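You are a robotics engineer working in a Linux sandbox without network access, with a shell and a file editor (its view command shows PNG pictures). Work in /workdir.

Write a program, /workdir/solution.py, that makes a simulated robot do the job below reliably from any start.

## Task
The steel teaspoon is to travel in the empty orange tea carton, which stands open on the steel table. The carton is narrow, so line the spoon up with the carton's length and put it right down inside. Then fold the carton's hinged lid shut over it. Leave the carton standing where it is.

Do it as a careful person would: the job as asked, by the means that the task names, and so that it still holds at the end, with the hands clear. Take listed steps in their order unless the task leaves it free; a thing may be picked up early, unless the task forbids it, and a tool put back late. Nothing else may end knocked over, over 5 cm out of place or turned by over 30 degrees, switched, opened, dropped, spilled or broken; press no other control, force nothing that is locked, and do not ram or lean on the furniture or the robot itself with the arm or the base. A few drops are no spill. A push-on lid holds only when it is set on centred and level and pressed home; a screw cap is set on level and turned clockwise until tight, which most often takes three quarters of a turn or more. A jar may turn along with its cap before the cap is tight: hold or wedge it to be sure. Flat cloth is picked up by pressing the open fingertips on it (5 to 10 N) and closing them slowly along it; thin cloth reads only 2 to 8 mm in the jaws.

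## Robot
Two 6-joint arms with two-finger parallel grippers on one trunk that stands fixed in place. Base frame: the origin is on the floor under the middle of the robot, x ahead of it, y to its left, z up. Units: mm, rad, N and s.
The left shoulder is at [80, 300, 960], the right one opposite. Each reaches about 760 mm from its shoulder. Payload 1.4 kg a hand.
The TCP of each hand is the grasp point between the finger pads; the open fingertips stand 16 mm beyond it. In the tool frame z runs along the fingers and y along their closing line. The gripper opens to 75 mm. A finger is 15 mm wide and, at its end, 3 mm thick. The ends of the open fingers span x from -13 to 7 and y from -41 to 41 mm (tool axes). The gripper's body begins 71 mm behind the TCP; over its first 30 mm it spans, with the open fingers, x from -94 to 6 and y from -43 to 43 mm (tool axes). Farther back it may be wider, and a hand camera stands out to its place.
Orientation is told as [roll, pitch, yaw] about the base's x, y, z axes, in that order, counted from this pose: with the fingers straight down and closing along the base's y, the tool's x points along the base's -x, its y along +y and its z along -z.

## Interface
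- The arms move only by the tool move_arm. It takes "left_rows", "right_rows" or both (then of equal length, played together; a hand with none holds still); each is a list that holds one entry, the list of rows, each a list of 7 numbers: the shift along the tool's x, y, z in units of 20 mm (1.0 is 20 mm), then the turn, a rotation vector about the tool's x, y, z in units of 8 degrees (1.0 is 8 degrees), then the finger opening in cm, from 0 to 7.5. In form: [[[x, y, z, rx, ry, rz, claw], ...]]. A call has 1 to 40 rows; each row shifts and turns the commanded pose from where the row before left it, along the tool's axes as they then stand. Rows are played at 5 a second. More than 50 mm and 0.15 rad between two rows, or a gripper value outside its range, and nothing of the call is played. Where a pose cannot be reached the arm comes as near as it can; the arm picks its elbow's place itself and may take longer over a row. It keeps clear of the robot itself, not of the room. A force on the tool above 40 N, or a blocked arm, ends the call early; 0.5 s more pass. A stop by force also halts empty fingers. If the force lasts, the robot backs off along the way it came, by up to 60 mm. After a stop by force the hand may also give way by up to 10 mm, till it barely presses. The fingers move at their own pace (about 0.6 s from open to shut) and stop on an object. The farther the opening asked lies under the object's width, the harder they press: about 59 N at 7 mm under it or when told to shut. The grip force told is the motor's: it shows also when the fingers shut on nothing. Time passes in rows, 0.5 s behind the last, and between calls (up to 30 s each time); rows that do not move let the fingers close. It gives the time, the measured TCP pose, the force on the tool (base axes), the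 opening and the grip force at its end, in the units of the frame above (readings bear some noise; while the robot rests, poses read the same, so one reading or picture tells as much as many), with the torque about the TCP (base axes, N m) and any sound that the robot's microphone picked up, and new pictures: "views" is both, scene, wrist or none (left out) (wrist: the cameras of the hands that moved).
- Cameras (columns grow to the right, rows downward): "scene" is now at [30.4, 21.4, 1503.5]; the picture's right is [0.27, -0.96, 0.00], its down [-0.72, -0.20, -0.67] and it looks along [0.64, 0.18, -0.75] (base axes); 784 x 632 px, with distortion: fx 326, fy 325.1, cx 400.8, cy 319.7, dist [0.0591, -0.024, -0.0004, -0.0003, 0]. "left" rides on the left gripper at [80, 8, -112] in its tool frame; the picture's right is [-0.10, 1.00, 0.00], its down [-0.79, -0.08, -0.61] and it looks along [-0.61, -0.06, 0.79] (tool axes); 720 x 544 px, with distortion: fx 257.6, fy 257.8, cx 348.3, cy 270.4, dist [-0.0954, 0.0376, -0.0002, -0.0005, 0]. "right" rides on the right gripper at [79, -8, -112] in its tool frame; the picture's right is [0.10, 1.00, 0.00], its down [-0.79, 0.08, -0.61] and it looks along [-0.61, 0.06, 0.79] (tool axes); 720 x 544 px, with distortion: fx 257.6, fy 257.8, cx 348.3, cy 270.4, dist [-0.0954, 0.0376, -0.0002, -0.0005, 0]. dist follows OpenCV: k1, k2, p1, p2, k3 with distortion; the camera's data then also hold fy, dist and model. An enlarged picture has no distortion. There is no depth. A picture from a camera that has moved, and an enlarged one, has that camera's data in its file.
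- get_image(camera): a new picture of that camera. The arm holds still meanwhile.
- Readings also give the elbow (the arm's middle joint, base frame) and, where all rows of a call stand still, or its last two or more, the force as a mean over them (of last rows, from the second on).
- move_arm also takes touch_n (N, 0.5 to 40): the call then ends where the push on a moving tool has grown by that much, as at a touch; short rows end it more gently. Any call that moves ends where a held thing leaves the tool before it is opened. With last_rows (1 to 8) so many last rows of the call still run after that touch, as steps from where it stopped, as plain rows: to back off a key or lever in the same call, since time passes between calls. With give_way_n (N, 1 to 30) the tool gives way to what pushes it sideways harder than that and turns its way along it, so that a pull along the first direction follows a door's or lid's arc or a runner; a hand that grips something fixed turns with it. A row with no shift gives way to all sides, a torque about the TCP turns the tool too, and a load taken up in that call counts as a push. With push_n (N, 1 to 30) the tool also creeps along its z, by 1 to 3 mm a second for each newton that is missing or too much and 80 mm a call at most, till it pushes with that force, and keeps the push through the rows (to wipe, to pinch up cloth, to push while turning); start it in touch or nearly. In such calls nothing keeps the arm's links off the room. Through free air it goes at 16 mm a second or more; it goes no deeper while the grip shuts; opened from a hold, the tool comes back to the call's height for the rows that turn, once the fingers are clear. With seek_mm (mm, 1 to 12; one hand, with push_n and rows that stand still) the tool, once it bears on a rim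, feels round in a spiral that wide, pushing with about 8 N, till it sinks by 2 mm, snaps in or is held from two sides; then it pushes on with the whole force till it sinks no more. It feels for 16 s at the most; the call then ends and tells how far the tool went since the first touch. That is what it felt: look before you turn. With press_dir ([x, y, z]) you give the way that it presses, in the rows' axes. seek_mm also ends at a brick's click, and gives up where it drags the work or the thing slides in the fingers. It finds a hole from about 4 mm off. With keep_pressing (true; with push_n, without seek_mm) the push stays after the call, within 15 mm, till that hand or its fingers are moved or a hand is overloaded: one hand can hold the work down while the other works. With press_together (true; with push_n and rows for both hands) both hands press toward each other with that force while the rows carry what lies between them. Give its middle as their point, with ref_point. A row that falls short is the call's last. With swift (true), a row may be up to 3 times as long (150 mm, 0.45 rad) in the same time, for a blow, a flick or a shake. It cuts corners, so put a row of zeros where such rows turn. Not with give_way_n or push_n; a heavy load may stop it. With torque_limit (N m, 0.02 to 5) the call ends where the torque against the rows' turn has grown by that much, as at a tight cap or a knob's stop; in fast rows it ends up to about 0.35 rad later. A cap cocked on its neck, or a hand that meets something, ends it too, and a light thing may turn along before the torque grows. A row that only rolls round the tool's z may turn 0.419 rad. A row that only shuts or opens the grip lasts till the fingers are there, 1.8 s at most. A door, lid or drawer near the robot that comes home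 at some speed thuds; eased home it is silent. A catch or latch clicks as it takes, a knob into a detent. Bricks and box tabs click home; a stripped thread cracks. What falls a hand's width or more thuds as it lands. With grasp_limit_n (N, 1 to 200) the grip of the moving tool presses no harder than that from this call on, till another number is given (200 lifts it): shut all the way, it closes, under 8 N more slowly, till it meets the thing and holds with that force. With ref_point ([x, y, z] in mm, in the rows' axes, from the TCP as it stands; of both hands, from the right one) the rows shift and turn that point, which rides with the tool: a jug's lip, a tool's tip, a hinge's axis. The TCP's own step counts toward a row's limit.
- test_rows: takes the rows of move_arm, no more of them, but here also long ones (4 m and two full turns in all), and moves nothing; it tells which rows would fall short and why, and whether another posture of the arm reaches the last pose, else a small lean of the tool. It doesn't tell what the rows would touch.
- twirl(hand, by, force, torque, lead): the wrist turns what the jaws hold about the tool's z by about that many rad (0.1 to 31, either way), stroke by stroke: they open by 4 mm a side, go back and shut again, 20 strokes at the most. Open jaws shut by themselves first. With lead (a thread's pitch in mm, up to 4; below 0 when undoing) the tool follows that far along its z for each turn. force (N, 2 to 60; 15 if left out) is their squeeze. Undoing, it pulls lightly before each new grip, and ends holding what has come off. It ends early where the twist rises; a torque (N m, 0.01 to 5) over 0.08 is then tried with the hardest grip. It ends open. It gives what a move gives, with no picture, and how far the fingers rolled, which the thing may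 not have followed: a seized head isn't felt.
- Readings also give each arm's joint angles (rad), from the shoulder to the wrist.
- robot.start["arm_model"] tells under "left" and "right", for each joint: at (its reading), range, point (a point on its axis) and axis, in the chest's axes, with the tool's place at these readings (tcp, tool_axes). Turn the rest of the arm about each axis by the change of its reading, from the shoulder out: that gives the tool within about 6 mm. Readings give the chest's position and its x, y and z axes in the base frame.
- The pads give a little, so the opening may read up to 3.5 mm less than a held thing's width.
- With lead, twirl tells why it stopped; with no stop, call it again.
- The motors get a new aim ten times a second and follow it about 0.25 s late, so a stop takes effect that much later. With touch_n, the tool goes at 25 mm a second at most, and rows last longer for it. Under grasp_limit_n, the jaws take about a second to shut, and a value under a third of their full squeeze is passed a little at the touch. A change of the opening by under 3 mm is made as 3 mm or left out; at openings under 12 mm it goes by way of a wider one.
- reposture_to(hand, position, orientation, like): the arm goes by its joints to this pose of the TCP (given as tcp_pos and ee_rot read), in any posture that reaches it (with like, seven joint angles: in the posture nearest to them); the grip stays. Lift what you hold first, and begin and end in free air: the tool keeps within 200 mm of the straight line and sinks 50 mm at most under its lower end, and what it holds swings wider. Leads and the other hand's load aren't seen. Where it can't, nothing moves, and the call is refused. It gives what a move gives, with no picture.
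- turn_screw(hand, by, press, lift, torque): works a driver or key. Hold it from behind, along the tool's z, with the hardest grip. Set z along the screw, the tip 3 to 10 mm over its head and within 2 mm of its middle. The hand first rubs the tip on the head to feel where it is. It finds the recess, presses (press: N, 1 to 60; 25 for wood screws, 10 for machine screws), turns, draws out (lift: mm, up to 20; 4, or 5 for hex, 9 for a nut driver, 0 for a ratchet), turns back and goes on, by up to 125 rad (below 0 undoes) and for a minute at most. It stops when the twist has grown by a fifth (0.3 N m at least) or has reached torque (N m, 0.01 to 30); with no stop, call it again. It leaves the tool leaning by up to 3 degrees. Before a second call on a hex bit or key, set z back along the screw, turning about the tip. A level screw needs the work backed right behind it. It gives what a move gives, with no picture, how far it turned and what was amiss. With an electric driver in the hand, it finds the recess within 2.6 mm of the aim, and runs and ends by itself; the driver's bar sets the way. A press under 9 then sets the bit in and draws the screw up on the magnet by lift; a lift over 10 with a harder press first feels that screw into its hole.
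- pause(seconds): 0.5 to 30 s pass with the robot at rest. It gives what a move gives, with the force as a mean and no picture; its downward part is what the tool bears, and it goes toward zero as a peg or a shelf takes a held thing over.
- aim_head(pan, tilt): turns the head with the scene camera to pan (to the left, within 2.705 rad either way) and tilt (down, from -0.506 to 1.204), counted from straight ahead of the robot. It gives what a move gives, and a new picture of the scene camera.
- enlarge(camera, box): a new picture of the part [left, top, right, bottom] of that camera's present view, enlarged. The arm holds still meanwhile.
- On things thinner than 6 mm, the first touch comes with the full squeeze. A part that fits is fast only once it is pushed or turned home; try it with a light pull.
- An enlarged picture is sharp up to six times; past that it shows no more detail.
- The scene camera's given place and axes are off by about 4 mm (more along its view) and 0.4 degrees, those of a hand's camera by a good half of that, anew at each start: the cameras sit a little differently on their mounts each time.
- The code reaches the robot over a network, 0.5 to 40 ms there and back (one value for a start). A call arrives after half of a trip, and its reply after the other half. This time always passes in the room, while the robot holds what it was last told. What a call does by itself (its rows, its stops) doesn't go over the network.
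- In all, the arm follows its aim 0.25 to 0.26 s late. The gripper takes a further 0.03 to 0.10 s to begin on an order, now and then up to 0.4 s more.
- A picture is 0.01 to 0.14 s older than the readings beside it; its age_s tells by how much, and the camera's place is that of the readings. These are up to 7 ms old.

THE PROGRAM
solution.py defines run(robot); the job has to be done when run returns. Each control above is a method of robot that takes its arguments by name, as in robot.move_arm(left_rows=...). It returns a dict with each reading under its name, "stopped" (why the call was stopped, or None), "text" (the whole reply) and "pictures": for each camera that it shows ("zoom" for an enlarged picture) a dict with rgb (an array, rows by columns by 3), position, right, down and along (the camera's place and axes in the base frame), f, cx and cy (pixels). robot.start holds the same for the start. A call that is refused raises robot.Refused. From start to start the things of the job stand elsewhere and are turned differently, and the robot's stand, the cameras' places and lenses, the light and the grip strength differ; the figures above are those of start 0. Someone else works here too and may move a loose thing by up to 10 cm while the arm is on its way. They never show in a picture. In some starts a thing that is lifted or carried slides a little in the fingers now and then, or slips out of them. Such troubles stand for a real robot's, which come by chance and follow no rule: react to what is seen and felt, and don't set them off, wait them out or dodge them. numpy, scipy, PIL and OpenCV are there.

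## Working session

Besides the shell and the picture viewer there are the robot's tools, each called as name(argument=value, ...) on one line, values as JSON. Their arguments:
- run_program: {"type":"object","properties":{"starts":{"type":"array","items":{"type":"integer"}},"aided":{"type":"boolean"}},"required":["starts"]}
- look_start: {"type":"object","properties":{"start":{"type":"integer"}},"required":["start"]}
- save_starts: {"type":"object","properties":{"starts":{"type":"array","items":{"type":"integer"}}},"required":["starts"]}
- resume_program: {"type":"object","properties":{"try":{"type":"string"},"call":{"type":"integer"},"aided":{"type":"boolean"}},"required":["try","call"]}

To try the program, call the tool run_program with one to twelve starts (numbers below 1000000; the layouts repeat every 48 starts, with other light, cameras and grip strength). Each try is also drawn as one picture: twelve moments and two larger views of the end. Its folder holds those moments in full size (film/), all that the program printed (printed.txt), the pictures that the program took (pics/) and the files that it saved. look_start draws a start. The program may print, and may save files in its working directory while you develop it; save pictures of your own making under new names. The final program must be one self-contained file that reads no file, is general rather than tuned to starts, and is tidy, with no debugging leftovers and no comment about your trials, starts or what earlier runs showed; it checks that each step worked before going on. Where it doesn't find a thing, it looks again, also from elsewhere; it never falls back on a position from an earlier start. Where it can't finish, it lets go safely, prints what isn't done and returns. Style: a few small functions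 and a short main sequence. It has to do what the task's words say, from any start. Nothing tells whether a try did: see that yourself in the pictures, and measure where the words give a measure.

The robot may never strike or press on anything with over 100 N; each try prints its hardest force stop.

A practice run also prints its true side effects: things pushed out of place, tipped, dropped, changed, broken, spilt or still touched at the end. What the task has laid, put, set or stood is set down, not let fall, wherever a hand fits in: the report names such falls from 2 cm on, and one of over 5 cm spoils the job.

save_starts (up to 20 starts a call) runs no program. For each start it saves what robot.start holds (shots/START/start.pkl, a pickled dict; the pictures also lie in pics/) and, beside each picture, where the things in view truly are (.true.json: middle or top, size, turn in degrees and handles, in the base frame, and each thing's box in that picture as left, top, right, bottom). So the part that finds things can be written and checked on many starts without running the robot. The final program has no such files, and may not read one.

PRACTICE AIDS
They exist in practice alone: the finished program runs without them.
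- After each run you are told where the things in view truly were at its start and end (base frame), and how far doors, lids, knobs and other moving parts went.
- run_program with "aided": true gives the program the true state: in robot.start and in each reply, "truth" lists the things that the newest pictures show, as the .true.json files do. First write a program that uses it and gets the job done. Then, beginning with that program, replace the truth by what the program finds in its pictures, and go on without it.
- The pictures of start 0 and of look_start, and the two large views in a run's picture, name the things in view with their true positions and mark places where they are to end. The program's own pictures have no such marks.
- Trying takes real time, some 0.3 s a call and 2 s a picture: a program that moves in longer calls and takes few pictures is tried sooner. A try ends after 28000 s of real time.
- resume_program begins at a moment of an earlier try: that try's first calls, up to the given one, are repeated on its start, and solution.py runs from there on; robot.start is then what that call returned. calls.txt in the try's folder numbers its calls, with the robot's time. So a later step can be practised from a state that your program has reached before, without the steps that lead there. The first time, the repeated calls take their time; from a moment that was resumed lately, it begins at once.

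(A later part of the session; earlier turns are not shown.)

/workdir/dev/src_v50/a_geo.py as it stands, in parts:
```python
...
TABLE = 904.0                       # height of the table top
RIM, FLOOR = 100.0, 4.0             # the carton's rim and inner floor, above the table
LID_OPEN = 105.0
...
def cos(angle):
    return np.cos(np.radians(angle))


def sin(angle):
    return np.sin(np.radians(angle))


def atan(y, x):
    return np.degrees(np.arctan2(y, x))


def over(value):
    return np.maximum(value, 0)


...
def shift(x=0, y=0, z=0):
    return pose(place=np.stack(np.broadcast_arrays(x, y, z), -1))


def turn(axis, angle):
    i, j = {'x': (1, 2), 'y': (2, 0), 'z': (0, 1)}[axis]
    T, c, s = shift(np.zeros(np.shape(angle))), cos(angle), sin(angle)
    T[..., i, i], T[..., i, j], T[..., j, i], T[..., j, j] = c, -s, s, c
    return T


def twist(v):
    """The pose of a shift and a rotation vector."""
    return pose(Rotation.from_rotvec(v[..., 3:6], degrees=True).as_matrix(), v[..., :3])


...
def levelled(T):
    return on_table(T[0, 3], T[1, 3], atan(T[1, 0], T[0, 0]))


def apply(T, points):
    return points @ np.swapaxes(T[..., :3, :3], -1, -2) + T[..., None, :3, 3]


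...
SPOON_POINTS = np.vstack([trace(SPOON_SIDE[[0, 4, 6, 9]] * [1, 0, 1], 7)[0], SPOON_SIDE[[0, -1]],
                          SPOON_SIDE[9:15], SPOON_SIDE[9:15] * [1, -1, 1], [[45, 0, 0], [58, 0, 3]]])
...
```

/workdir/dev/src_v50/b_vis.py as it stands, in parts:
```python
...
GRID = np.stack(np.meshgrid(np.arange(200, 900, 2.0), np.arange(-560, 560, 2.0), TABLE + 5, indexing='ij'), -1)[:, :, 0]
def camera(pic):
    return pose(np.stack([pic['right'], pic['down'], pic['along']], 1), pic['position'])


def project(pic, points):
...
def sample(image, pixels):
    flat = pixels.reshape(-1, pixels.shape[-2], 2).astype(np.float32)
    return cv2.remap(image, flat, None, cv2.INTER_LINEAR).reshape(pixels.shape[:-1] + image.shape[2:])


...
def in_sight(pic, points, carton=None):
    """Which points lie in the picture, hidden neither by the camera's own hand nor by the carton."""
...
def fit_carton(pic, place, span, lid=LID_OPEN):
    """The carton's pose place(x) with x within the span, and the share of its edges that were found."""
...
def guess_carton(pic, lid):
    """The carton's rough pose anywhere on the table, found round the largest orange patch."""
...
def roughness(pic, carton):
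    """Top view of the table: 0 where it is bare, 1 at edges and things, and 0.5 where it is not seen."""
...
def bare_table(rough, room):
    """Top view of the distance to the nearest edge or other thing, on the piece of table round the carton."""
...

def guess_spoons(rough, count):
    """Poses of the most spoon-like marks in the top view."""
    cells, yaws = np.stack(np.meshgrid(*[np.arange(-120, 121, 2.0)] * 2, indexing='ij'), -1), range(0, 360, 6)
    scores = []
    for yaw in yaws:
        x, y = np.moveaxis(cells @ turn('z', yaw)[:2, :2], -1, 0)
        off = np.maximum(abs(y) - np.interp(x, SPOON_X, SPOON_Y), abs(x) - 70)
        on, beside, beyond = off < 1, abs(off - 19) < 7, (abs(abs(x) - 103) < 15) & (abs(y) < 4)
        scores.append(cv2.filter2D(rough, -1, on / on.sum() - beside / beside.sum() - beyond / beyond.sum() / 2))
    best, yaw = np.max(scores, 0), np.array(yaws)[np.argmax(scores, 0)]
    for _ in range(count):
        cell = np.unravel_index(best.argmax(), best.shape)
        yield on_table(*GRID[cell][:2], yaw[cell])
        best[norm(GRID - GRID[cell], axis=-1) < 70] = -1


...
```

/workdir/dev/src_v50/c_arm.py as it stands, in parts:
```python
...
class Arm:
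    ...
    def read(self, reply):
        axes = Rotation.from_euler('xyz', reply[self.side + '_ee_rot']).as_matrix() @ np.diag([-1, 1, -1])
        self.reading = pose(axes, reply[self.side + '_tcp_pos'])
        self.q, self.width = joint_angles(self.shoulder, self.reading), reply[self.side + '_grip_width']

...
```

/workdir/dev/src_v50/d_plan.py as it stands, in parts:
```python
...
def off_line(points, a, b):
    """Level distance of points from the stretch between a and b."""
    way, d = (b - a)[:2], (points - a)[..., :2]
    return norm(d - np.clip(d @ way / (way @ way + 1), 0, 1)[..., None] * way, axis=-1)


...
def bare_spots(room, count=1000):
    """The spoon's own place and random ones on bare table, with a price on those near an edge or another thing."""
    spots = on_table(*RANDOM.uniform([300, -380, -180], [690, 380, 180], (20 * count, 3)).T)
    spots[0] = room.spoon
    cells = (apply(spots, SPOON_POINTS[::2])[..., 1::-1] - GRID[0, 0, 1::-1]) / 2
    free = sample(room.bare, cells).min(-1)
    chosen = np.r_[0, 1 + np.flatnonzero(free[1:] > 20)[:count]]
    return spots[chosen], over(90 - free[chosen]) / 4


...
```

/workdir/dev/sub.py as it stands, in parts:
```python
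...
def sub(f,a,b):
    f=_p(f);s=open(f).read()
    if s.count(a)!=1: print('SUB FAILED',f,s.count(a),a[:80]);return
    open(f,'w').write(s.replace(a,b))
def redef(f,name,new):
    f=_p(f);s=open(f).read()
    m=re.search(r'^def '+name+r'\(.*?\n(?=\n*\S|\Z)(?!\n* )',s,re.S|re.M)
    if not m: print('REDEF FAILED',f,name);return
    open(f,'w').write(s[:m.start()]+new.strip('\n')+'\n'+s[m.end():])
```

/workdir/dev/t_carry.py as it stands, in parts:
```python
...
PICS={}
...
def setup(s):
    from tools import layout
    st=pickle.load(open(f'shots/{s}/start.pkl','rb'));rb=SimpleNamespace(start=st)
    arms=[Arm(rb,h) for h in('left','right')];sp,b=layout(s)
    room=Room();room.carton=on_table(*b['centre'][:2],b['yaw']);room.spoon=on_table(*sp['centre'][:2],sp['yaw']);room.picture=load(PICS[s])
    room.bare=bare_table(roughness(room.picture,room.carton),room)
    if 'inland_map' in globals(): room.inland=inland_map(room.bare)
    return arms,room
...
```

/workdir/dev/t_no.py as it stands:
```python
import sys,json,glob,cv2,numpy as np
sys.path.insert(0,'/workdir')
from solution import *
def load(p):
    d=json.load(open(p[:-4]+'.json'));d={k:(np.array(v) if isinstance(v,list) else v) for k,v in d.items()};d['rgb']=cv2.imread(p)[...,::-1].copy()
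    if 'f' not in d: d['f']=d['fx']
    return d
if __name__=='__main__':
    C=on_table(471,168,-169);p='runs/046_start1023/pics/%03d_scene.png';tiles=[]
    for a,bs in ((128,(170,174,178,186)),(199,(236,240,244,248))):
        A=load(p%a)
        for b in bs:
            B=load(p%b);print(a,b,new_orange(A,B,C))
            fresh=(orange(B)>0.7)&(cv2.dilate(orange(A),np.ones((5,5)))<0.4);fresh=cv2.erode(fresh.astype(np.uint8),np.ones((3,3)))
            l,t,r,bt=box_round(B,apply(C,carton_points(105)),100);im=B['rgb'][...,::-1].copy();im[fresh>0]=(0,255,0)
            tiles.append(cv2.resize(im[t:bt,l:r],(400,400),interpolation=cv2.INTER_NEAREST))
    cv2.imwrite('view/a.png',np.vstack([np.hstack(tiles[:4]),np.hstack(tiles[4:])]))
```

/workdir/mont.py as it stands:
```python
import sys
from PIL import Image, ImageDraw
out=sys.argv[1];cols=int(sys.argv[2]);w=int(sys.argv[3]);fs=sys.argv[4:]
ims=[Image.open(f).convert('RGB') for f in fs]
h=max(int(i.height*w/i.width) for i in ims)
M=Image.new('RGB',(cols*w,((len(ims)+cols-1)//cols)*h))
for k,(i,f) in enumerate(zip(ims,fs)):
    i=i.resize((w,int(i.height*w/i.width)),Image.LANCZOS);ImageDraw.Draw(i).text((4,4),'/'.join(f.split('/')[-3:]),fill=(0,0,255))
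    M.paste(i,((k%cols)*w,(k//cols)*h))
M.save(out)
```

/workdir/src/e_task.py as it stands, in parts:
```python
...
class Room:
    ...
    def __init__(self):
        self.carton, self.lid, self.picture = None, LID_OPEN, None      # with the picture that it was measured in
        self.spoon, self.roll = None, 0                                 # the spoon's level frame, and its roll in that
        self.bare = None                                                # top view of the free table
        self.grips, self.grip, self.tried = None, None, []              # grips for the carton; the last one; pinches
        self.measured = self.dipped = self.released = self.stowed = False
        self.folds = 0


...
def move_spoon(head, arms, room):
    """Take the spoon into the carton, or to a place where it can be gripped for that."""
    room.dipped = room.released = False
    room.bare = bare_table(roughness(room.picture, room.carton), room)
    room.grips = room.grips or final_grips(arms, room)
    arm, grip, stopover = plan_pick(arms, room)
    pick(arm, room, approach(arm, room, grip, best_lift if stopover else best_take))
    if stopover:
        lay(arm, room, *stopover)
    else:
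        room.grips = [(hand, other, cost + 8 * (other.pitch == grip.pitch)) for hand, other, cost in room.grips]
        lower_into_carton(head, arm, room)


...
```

```bash
cd /workdir; python mont.py view/a.png 3 500 runs/050_start2061/pics/195_zoom.png runs/050_start2061/pics/202_zoom.png $(ls runs/050_start2061/pics/*zoom.png | tail -4); cat runs/050_start2057/printed.txt; cat runs/050_start2057/calls.txt | head -5; grep -n "stopped\|left the" runs/050_start2057/calls.txt | head
```

```text
Setback: the spoon was not caught.
Setback: the spoon slipped.
Setback: the spoon was not found.
Setback: the spoon was not found.
Setback: the spoon was not found.
Setback: the spoon was not found.
Setback: the spoon was not found.
Setback: the spoon was not found.
Setback: the spoon was not found.
Setback: the spoon was not found.
Setback: the spoon was not found.
Setback: the spoon was not found.
Setback: the spoon was not found.
Not done: the spoon is not in the carton, nor the lid shut.
1 3.6 s move_arm
2 7.1 s move_arm
3 7.1 s get_image
4 8.1 s enlarge
5 12.1 s move_arm
```

View /workdir/view/a.png

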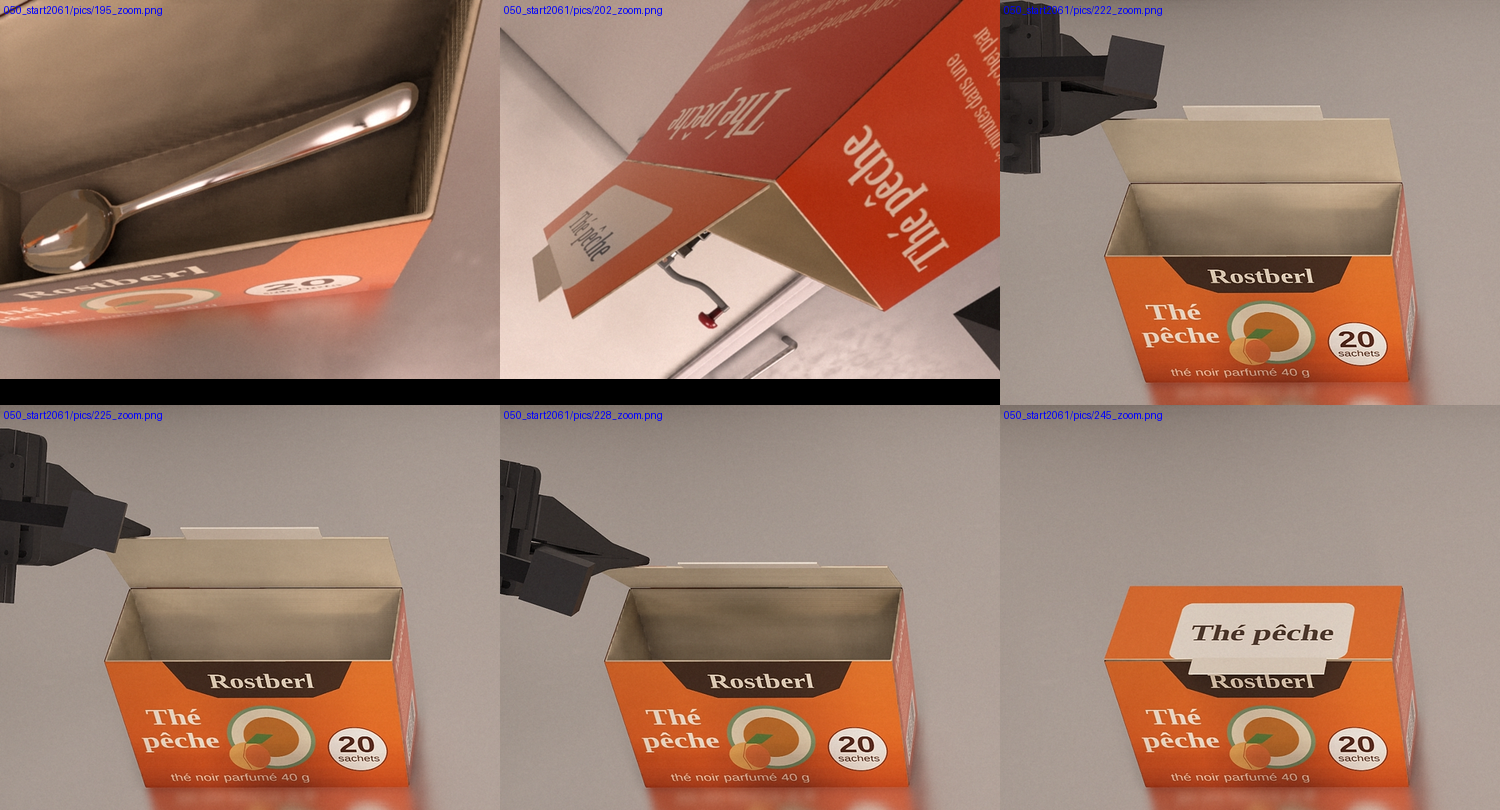

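```bash
cd /workdir; sed -n 190,222p runs/050_start2061/calls.txt; ls runs/050_start2061/film; ls runs/050_start2061/pics | sed -n 118,150p; cat runs/050_start2061/pics/201_right.json
```

```text
190 331.5 s move_arm
191 333.1 s move_arm
192 334.6 s move_arm
193 334.6 s enlarge
194 336.5 s move_arm
195 338.2 s move_arm
196 338.3 s enlarge
197 340.1 s move_arm
198 341.9 s move_arm
199 341.9 s enlarge
200 343.9 s move_arm
201 345.7 s move_arm
202 347.4 s move_arm
203 349.4 s move_arm
204 352.6 s move_arm
205 353.6 s move_arm
206 354.5 s move_arm
207 355.5 s move_arm
208 356.4 s move_arm
209 357.4 s move_arm
210 359.5 s move_arm
211 362.8 s move_arm
212 364.2 s move_arm
213 364.2 s get_image
214 364.3 s enlarge
00_0s.png
01_19s.png
02_61s.png
03_88s.png
04_105s.png
05_135s.png
06_177s.png
07_210s.png
08_251s.png
09_278s.png
10_346s.png
11_364s.png
212_left.png
213_zoom.json
213_zoom.png
216_scene.json
216_scene.png
222_zoom.json
222_zoom.png
225_zoom.json
225_zoom.png
228_zoom.json
228_zoom.png
244_scene.json
244_scene.png
245_zoom.json
245_zoom.png
{"position": [681.2, -65.6, 1051.4], "right": [-0.7999, 0.1415, -0.5833], "down": [-0.5411, -0.5906, 0.5986], "along": [-0.2599, 0.7944, 0.5489], "f": 257.6, "cx": 348.3, "cy": 270.4, "fy": 257.8, "dist": [-0.0954, 0.0376, -0.0002, -0.0005, 0], "model": "radial", "age_s": 0.043}
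```

View /workdir/runs/050_start2061/film.png

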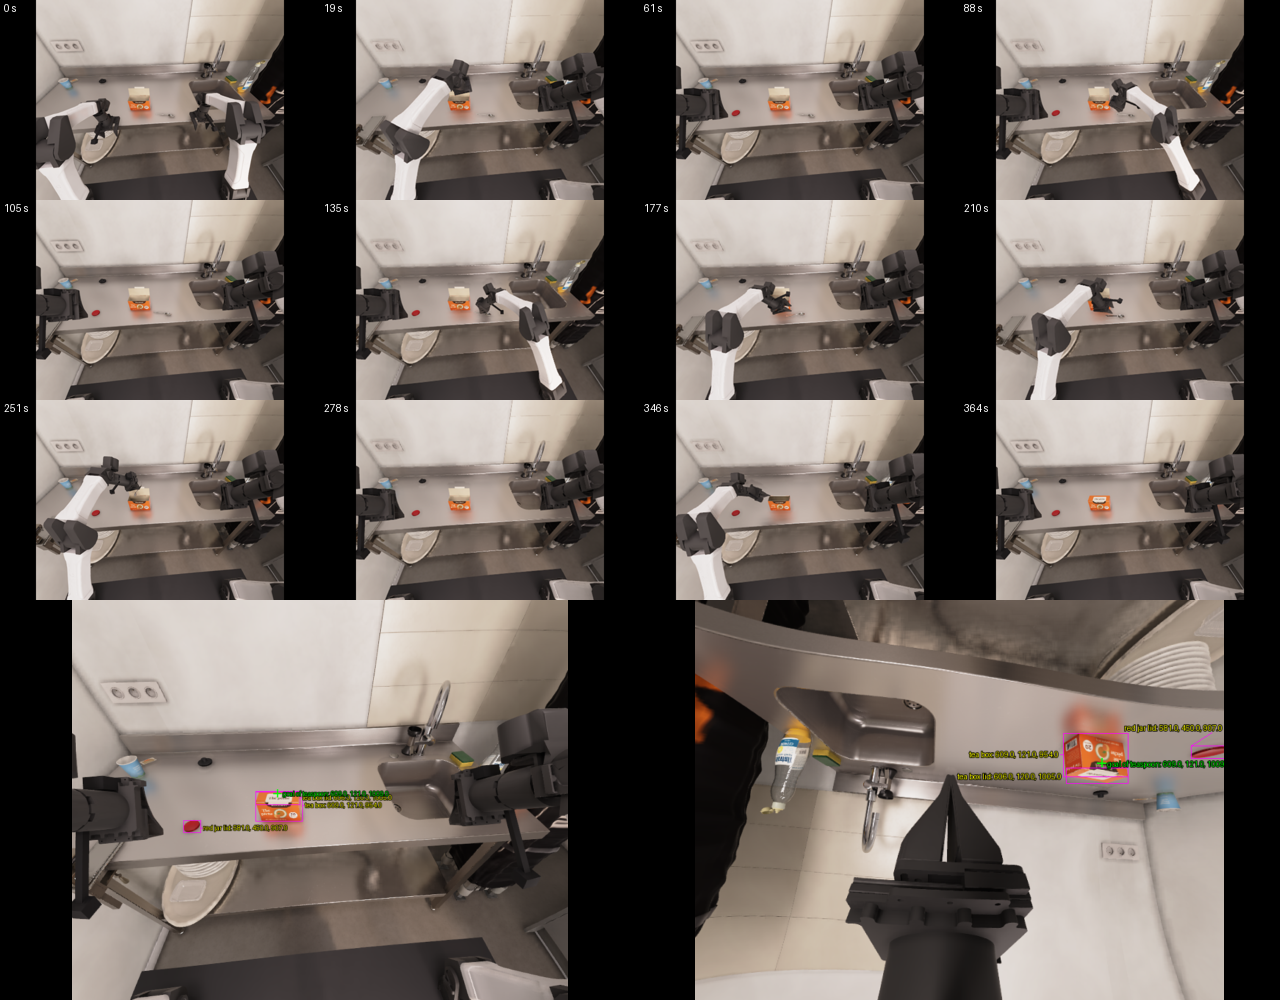

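```bash
cd /workdir; sed -n 160,190p runs/050_start2061/calls.txt; cat runs/050_start2061/pics/202_zoom.json; echo; ls runs/050_start2061/pics | sed -n 108,124p; python mont.py view/a.png 2 720 runs/050_start2061/pics/201_right.png runs/050_start2061/pics/20[3-9]_scene.png
```

```text
160 273.0 s move_arm
161 274.1 s move_arm
162 277.9 s move_arm
163 277.9 s get_image
164 278.0 s enlarge
165 284.7 s move_arm
166 285.7 s pause
167 285.7 s get_image
168 285.8 s enlarge
169 291.3 s move_arm
170 297.0 s move_arm
171 301.9 s move_arm
172 303.0 s pause
173 303.0 s get_image
174 303.2 s enlarge
175 304.9 s move_arm
176 306.2 s move_arm
177 313.6 s move_arm
178 313.7 s get_image
179 313.7 s enlarge
180 318.8 s move_arm
181 322.5 s move_arm
182 323.5 s pause
183 323.6 s get_image
184 323.8 s enlarge
185 326.1 s move_arm
186 327.0 s move_arm
187 327.0 s get_image
188 328.6 s move_arm
189 330.0 s move_arm
190 331.5 s move_arm
{"position": [681.2, -65.6, 1051.4], "right": [-0.7998, 0.1415, -0.5834], "down": [-0.5412, -0.5906, 0.5986], "along": [-0.2599, 0.7944, 0.5489], "f": 501.5, "cx": -24.8, "cy": 588.4, "age_s": 0.048}
195_zoom.png
201_right.json
201_right.png
202_zoom.json
202_zoom.png
207_scene.json
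207_scene.png
208_zoom.json
208_zoom.png
212_left.json
212_left.png
213_zoom.json
213_zoom.png
216_scene.json
216_scene.png
222_zoom.json
222_zoom.png
```

View /workdir/view/a.png

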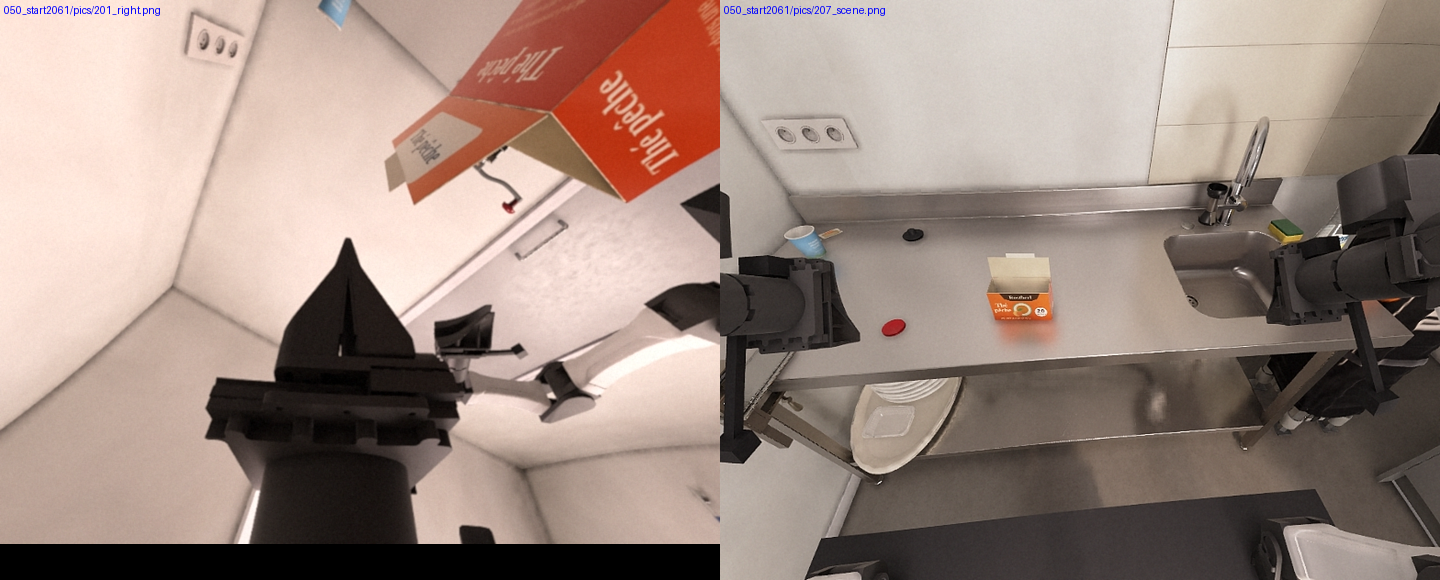

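```bash
cd /workdir; cat > /tmp/a.py <<'EOF'
import sys,glob,pickle
sys.path.insert(0,'/workdir/dev')
from t_no import load
src=''.join(l for f in sorted(glob.glob('/workdir/src/[a-y]_*.py')) for l in open(f) if not l.rstrip().endswith('# dev'))
exec(src)
np.set_printoptions(precision=1,suppress=True)
d='runs/050_start2061/pics/'
sc=load(d+'207_scene.png');z=load(d+'208_zoom.png')
rough=guess_carton(sc,LID_OPEN)
place=lambda x: rough@shift(*x.T[:3])@turn('z',x.T[3])
T,q=fit_carton(z,place,np.array([16,16,8,8.]));ray=T[:3,3]-z['position'];C=levelled(shift(*ray*(TABLE-T[2,3])/ray[2])@T);print(C[:3,3],atan(C[1,0],C[0,0]),q)
pic=load(d+'201_right.png');cam=camera(pic)
# hand-clicked corners
pts={'lid tip near':((75,29+58*cos(75),RIM+1+58*sin(75)),(414,204)),'hinge near':((75,29,RIM),(552,112)),'rim front near':((75,-29,RIM),(626,201)),'hinge far':((-75,29,RIM),(451,97)),'lid tip far':((-75,29+58*cos(75),RIM+1+58*sin(75)),(392,141))}
P=apply(C,np.array([v[0] for v in pts.values()],float));U=np.array([v[1] for v in pts.values()],float)
def res(x):
    e=cam@twist(x);p=dict(pic,right=e[:3,0],down=e[:3,1],along=e[:3,2],position=e[:3,3]);return np.r_[(project(p,P)-U).ravel(),x[3:]/6]
r=least_squares(res,np.zeros(6));e=cam@twist(r.x);print(r.x,r.fun,e[:3,3],cam[:3,3])
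EOF
python /tmp/a.py; grep -n "def note_move" -A14 src/z_dev.py
```

```text
[597.1 118.5 904. ] -94.57111844384384 0.71007645
[ 16.8   3.1 -12.6   2.5  -0.5   0.7] [ 0.9 -0.5 -0.8 -0.6  0.3  1.3 -1.2 -1.1  0.9  0.8  0.4 -0.1  0.1] [ 669.4  -75.  1036.6] [ 681.2  -65.6 1051.4]
28:def note_move(arm,rows,r):
29-    d=step(arm.aim,arm.reading);want=links(arm.shoulder,joint_angles(arm.shoulder,arm.aim)-arm.lag)[2]
30-    odd=[l for l in r['text'].split('\n') if not l.startswith(('left_','right_','time_s','chest','head pan','truth')) and l.strip() and 'played' not in l][:3]
31-    log('   mv',arm.side[0],len(rows),r1(arm.tool()[:3,3],0),'miss',r1(arm.reading[:3,3]-want[:3,3]),f'{norm(step(want,arm.reading)[3:]):.1f}','F',r1(r[arm.side+'_contact_force'],0),'w',arm.width,r['stopped'] or '',[o[:150] for o in odd if 'heard' in o or 'reach' in o or 'short' in o] or '')
32-    if r['stopped']: log('STOP',r['stopped'],brief='left the tool' not in r['stopped'])
33-def note_carton(pic,T,q,lid):
34-    C=true_pose('tea box');log('carton',overlay(pic,apply(T,carton_look(pic,T,lid)[0]),'carton',dict(T=T,lid=lid)),f'q{q:.2f}','lid',lid,r1(T[:3,3]),'' if C is None else r1(step(C,T)))
35-def note_lid(pic,room): log('LID',room.lid,overlay(pic,apply(room.carton,carton_look(pic,room.carton,room.lid)[0]),'lid',dict(T=room.carton,lid=room.lid)),brief=True)
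36-def note_sight(arm,room,pic,seen,q,q0):
37-    log('sight',arm.side,overlay(pic,apply(seen,carton_look(pic,seen,room.lid)[0]),'sight',dict(T=seen,lid=room.lid,prior=room.carton)),f'q{q0:.2f} {q:.2f}','tool off',r1(step(arm.tool(),room.carton@inv(seen)@arm.tool())),'carton',r1(step(room.carton,seen)))
38-def note_spoon(pic,room,T,q,qs):
39-    log('spoon','wrist' if 'tool' in pic else 'head',overlay(pic,apply(T,SPOON_OUTLINE[0]),'spoon',dict(T=T,carton=room.carton)),f'q{q:.2f}',r1(qs,2),r1(T[:2,3]),rel(room.carton,T))
40-def note_hold(arm,pic,T,q,pivot):
41-    log('hold',overlay(pic,apply(T,SPOON_OUTLINE[0]),'hold',dict(T=T,held=arm.held,carton=DEV.room.carton)),f'q{q:.2f}','w',arm.width,r1(step(arm.tool()@arm.held@pivot,T@pivot)),'nominal',rel(DEV.room.carton,arm.tool()@arm.held),'| fit',rel(DEV.room.carton,T))
42-def gdesc(g): return f"f{g.facing} s{g.along:.0f} p{g.pitch} l{g.lean:.0f} k{g.skew}"
```

```bash
cd /workdir; cp solution.py dev/solution_v50.py; cat > solution.py <<'EOF'
def run(robot):
    print(robot.start['text'][:1500])
    r = robot.pause(seconds=1)
    print(r['text'][:900])
    robot.get_image(camera='scene')
    robot.get_image(camera='right')
    raise RuntimeError('probe only')
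EOF
```

```text
(no output)
```

resume_program(try="050_start2061", call=175)

```text
start 2061: the program crashed; ended at 307 s after 3 calls; force stops 1, the hardest at 40 N; side effects: none; picture: runs/051_start2061/film.png
truly, at the start (base frame, mm): teaspoon middle [514.0, -61.0, 911.0], turned -108.0 degrees; tea box middle [610.0, 122.0, 954.0], turned -94.0 degrees; tea box lid middle [647.0, 119.0, 1036.0], turned to 105.0 degrees (shut 0.0, open 105.0); red jar lid middle [581.0, 450.0, 907.0], turned -90.0 degrees
truly, at the end (base frame, mm): teaspoon middle [619.0, 117.0, 915.0], turned 93.0 degrees; tea box middle [609.0, 121.0, 954.0], turned -95.0 degrees; tea box lid middle [642.0, 118.0, 1037.0], turned to 98.2 degrees (shut 0.0, open 105.0); red jar lid middle [581.0, 450.0, 907.0], turned -90.0 degrees
truly, parts that move: tea box lid turns from 0 (shut) to 105 (open) degrees: 105 at the start, 98.2 to 105 on the way, 98.2 at the end
time_s: 304.9
left_tcp_pos: [320.6, 298.2, 1179.3]
left_ee_rot: [-0.002, -0.709, -0.005]
left_contact_force: [-0.3, 0.2, -0.7]
left_torque: [0.04, -0.03, -0.03]
left_grip_width: 15.9
left_gripper_force: 0.1
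left_joint angles: [0.005, -0.248, 0.0, 1.297, 1.384, 1.571, 0.002]
left_elbow: [15.0, 299.9, 1216.0]
right_tcp_pos: [659.7, 50.0, 1047.8]
right_ee_rot: [-1.571, -1.175, 3.012]
right_contact_force: [3.6, 1.5, -0.5]
right_torque: [-0.02, 0.01, -0.07]
right_grip_width: 0.0
right_gripper_force: 0.1
right_joint angles: [0.323, 1.229, 0.0, 0.424, -0.082, 0.452, -0.396]
right_elbow: [314.9, -215.0, 1049.0]
right joints allow a turn about the tool's z of: [0.0, -1.571]
chest position: [0.1, -0.1, 960.0]
chest axes: [[1.0, 0.0, 0.0], [0.0, 1.0, 0.0], [0.0, 0.0, 1.0]]
head pan, tilt: [-0.08, 0.773]
stops so far: 1, the hardest at 40 N
stopped in row 5 (right hand): the force on the tool passed its limit at 40 N (the readings are from after the stop); the commanded pose is now the measured one
time_s: 306.4
left_tcp_pos: [320.6, 298.2, 1179.3]
left_ee_rot: [-0.002, -0.709, -0.005]
left_contact_force: [-0.7, -1.0, -0.3]
left_mean force: [0.09, 0.11, 0.21]
left_torque: [0.01, 0.0, 0.04]
left_grip_width: 15.9
left_gripper_force: 0.0
left_joint angles: [0.005, -0.248, 0.0, 1.297, 1.384, 1.571, 0.002]
left_elbow: [15.0, 299.9, 1216.0]
right_tcp_pos: [659.1, 50.6, 1051.6]
right_ee_rot: [-1.58, -1.168, 3.021]
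right_contact_force: [10.4, 3.8, -0.9]
right_mean force: [10.74, 3.38, -0.63]
right_torque: [-0.03, 0.09, -0.02]
right_grip_width: 0.0
right_gripper_force: 0.1
right_joint angles: [0.323, 1.222, 0.0, 0.428, -0.086, 0.452, -0.396]
right_elbow: [313.9, -215.0, 1050.2]
chest position: [0.1, -0.1, 960.0]
chest axes: [[1.0, 0.0, 0.0], [0.0, 1.0, 0.0], [0.0, 0.0, 1.0]]
head pan, tilt: [-0.08, 0.773]
stops so far: 1, the hardest at 40 N
Traceback (most recent call last):
  File "solution.py", line 7, in run
    raise RuntimeError('probe only')
RuntimeError: probe only
```

```bash
cd /workdir; cp dev/solution_v50.py solution.py; cat dev/sub.py; cat > /tmp/e1.py <<'EOF'
exec(open('dev/sub.py').read())
sub('b_vis','''def guess_spoons(rough, count):''','''def inland_map(bare):
    """Top view of the distance from the table's edge, negative beyond it; small things on the table do not count."""
    grown = cv2.distanceTransform((bare == 0).astype(np.uint8), cv2.DIST_L2, 5) < 55
    grown[0] = False
    return 2 * cv2.distanceTransform(grown.astype(np.uint8), cv2.DIST_L2, 5) - 92


def read_map(top_view, points):
    return sample(top_view, (points[..., 1::-1] - GRID[0, 0, 1::-1]) / 2)


def guess_spoons(rough, count):''')
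sub('d_plan','''    cells = (apply(spots, SPOON_POINTS[::2])[..., 1::-1] - GRID[0, 0, 1::-1]) / 2
    free = sample(room.bare, cells).min(-1)
''','''    free = read_map(room.bare, apply(spots, SPOON_POINTS[::2])).min(-1)
''')
sub('e_task','''        self.bare = None                                                # top view of the free table
''','''        self.bare = self.inland = None                                  # top views of the room left on the table
''')
sub('e_task','''    room.bare = bare_table(roughness(room.picture, room.carton), room)
''','''    room.bare = bare_table(roughness(room.picture, room.carton), room)
    room.inland = inland_map(room.bare)
''')
EOF
python /tmp/e1.py; cat > /tmp/b.py <<'EOF'
import sys;sys.path.insert(0,'dev')
from t_carry import *
tiles=[]
for s in (8,13,41,9,5,20,30,44):
    arms,room=setup(s)
    im=cv2.applyColorMap(np.clip(room.inland+92,0,255).astype(np.uint8),cv2.COLORMAP_JET);im[abs(room.inland)<2]=255;im[(room.bare>0)&(room.bare<21)]=0
    top=sample(room.picture['rgb'],project(room.picture,GRID))[...,::-1]
    tiles.append(cv2.addWeighted(im,0.4,np.ascontiguousarray(top),0.6,0)[::-1,::-1])
cv2.imwrite('view/a.png',np.vstack([np.hstack(tiles[k:k+2]) for k in range(0,8,2)]))
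EOF
python /tmp/b.py
```

```text
import re
def _p(f): return '/workdir/'+f if f.endswith('.py') else '/workdir/src/'+f+'.py'
def sub(f,a,b):
    f=_p(f);s=open(f).read()
    if s.count(a)!=1: print('SUB FAILED',f,s.count(a),a[:80]);return
    open(f,'w').write(s.replace(a,b))
def redef(f,name,new):
    f=_p(f);s=open(f).read()
    m=re.search(r'^def '+name+r'\(.*?\n(?=\n*\S|\Z)(?!\n* )',s,re.S|re.M)
    if not m: print('REDEF FAILED',f,name);return
    open(f,'w').write(s[:m.start()]+new.strip('\n')+'\n'+s[m.end():])
```

View /workdir/view/a.png

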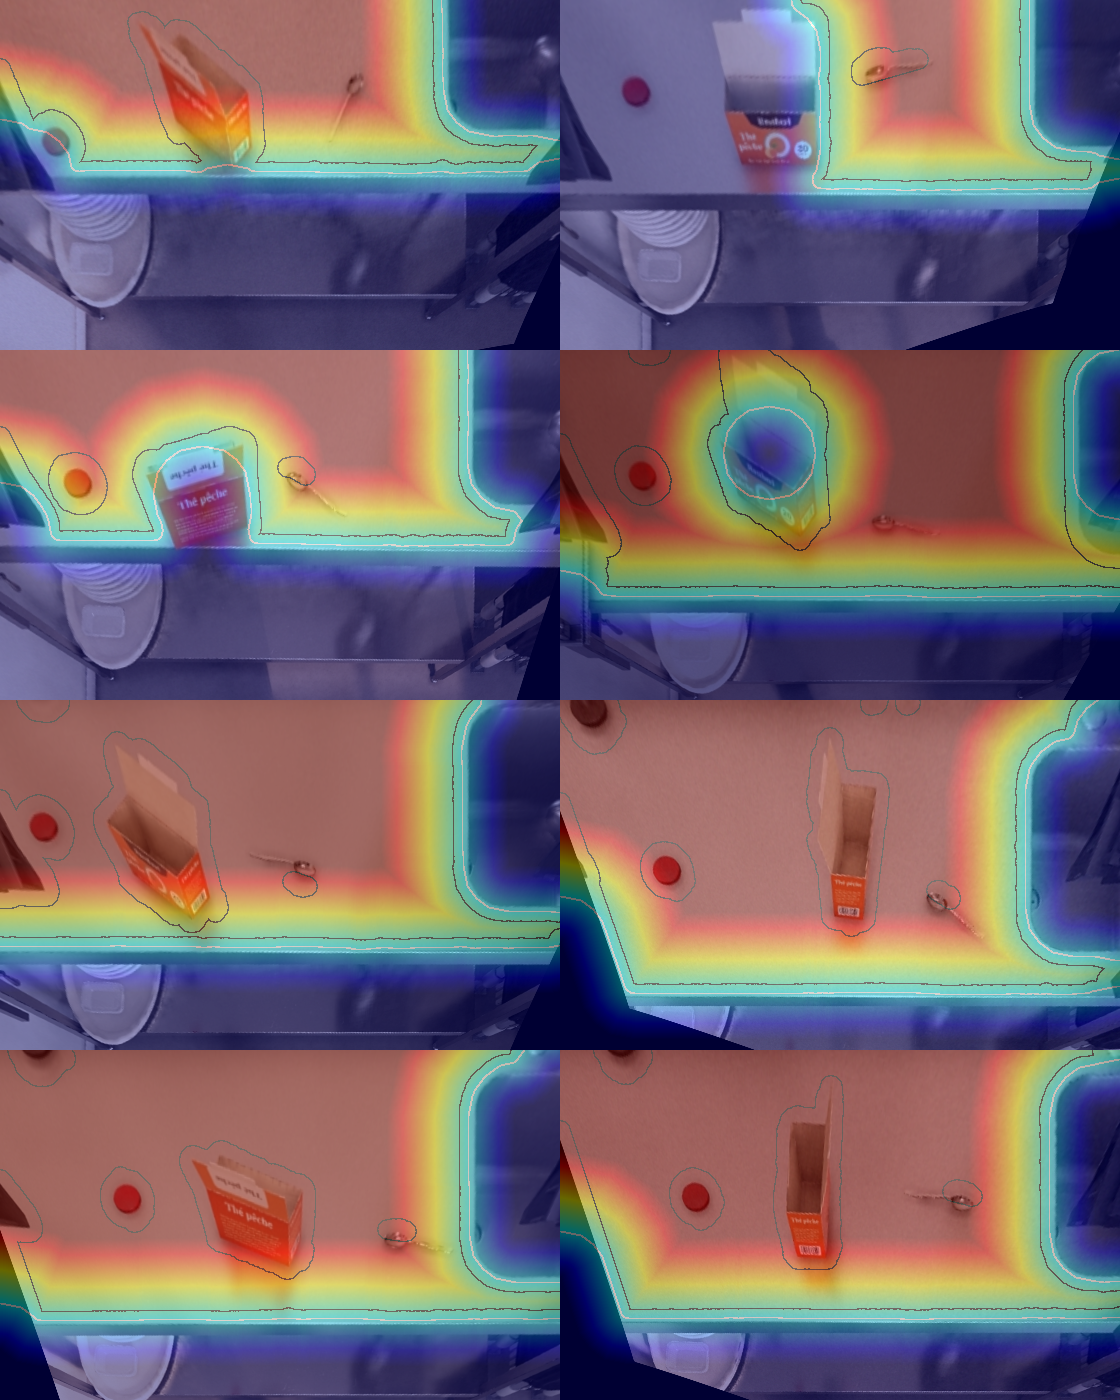

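```bash
cd /workdir; cat > /tmp/e1.py <<'EOF'
exec(open('dev/sub.py').read())
redef('b_vis','bare_table','''
def bare_table(room):
    """Top view of the distance to the nearest edge or other thing, on the piece of table round the carton."""
    rough, local = roughness(room.picture, room.carton), apply(inv(room.spoon), GRID)
    own = np.hypot(over(abs(local[..., 0]) - 65), local[..., 1]) < 30
    _, marks, sizes, _ = cv2.connectedComponentsWithStats(((rough > 0.35) & ~own).astype(np.uint8))
    bare = depth_in((marks == 0) | (sizes[marks, cv2.CC_STAT_AREA] < 25))
    _, pieces = cv2.connectedComponents((bare > 18).astype(np.uint8))
    near = off_line(GRID, room.carton[:3, 3], room.spoon[:3, 3]) < 90
    return bare * (pieces == np.bincount(pieces[near & (bare > 18)], minlength=1).argmax())
''')
redef('b_vis','inland_map','''
def inland_map(room):
    """Top view of the distance from the table's edge, negative beyond it; things on the table do not count."""
    hidden = in_sight(room.picture, GRID) & ~in_sight(room.picture, GRID, room.carton)
    grown = depth_in((room.bare == 0) & ~hidden) < 110
    grown[0] = False
    return depth_in(grown) - 92
''')
sub('b_vis','''def read_map(top_view, points):
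    return sample(top_view, (points[..., 1::-1] - GRID[0, 0, 1::-1]) / 2)


''','')
sub('b_vis','''def bare_table(room):''','''def read_map(top_view, points):
    return sample(top_view, (points[..., 1::-1] - GRID[0, 0, 1::-1]) / 2)


def depth_in(area):
    """Top view of how far inside this area each place lies."""
    return 2 * cv2.distanceTransform(area.astype(np.uint8), cv2.DIST_L2, 5)


def bare_table(room):''')
sub('e_task','''    room.bare = bare_table(roughness(room.picture, room.carton), room)
    room.inland = inland_map(room.bare)
''','''    room.bare = bare_table(room)
    room.inland = inland_map(room)
''')
sub('dev/t_carry.py','''    room.bare=bare_table(roughness(room.picture,room.carton),room)
    if 'inland_map' in globals(): room.inland=inland_map(room.bare)''','''    room.bare=bare_table(room);room.inland=inland_map(room)''')
EOF
python /tmp/e1.py; grep -n "bare_table" -r src; cat > /tmp/b.py <<'EOF'
import sys;sys.path.insert(0,'dev')
from t_carry import *
tiles=[]
for s in sorted(PICS):
    arms,room=setup(s)
    im=cv2.applyColorMap(np.clip(room.inland+92,0,255).astype(np.uint8),cv2.COLORMAP_JET);im[abs(room.inland)<4]=255
    top=sample(room.picture['rgb'],project(room.picture,GRID))[...,::-1]
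    t=cv2.resize(cv2.addWeighted(im,0.4,np.ascontiguousarray(top),0.6,0)[::-1,::-1],None,fx=.5,fy=.5,interpolation=cv2.INTER_AREA);cv2.putText(t,str(s),(4,170),0,.6,(0,255,0),2);tiles.append(t)
while len(tiles)%6: tiles.append(tiles[0]*0)
cv2.imwrite('view/a.png',np.vstack([np.hstack(tiles[k:k+6]) for k in range(0,len(tiles),6)]))
EOF
python /tmp/b.py
```

```text
src/b_vis.py:203:def bare_table(room):
src/e_task.py:295:    room.bare = bare_table(room)
```

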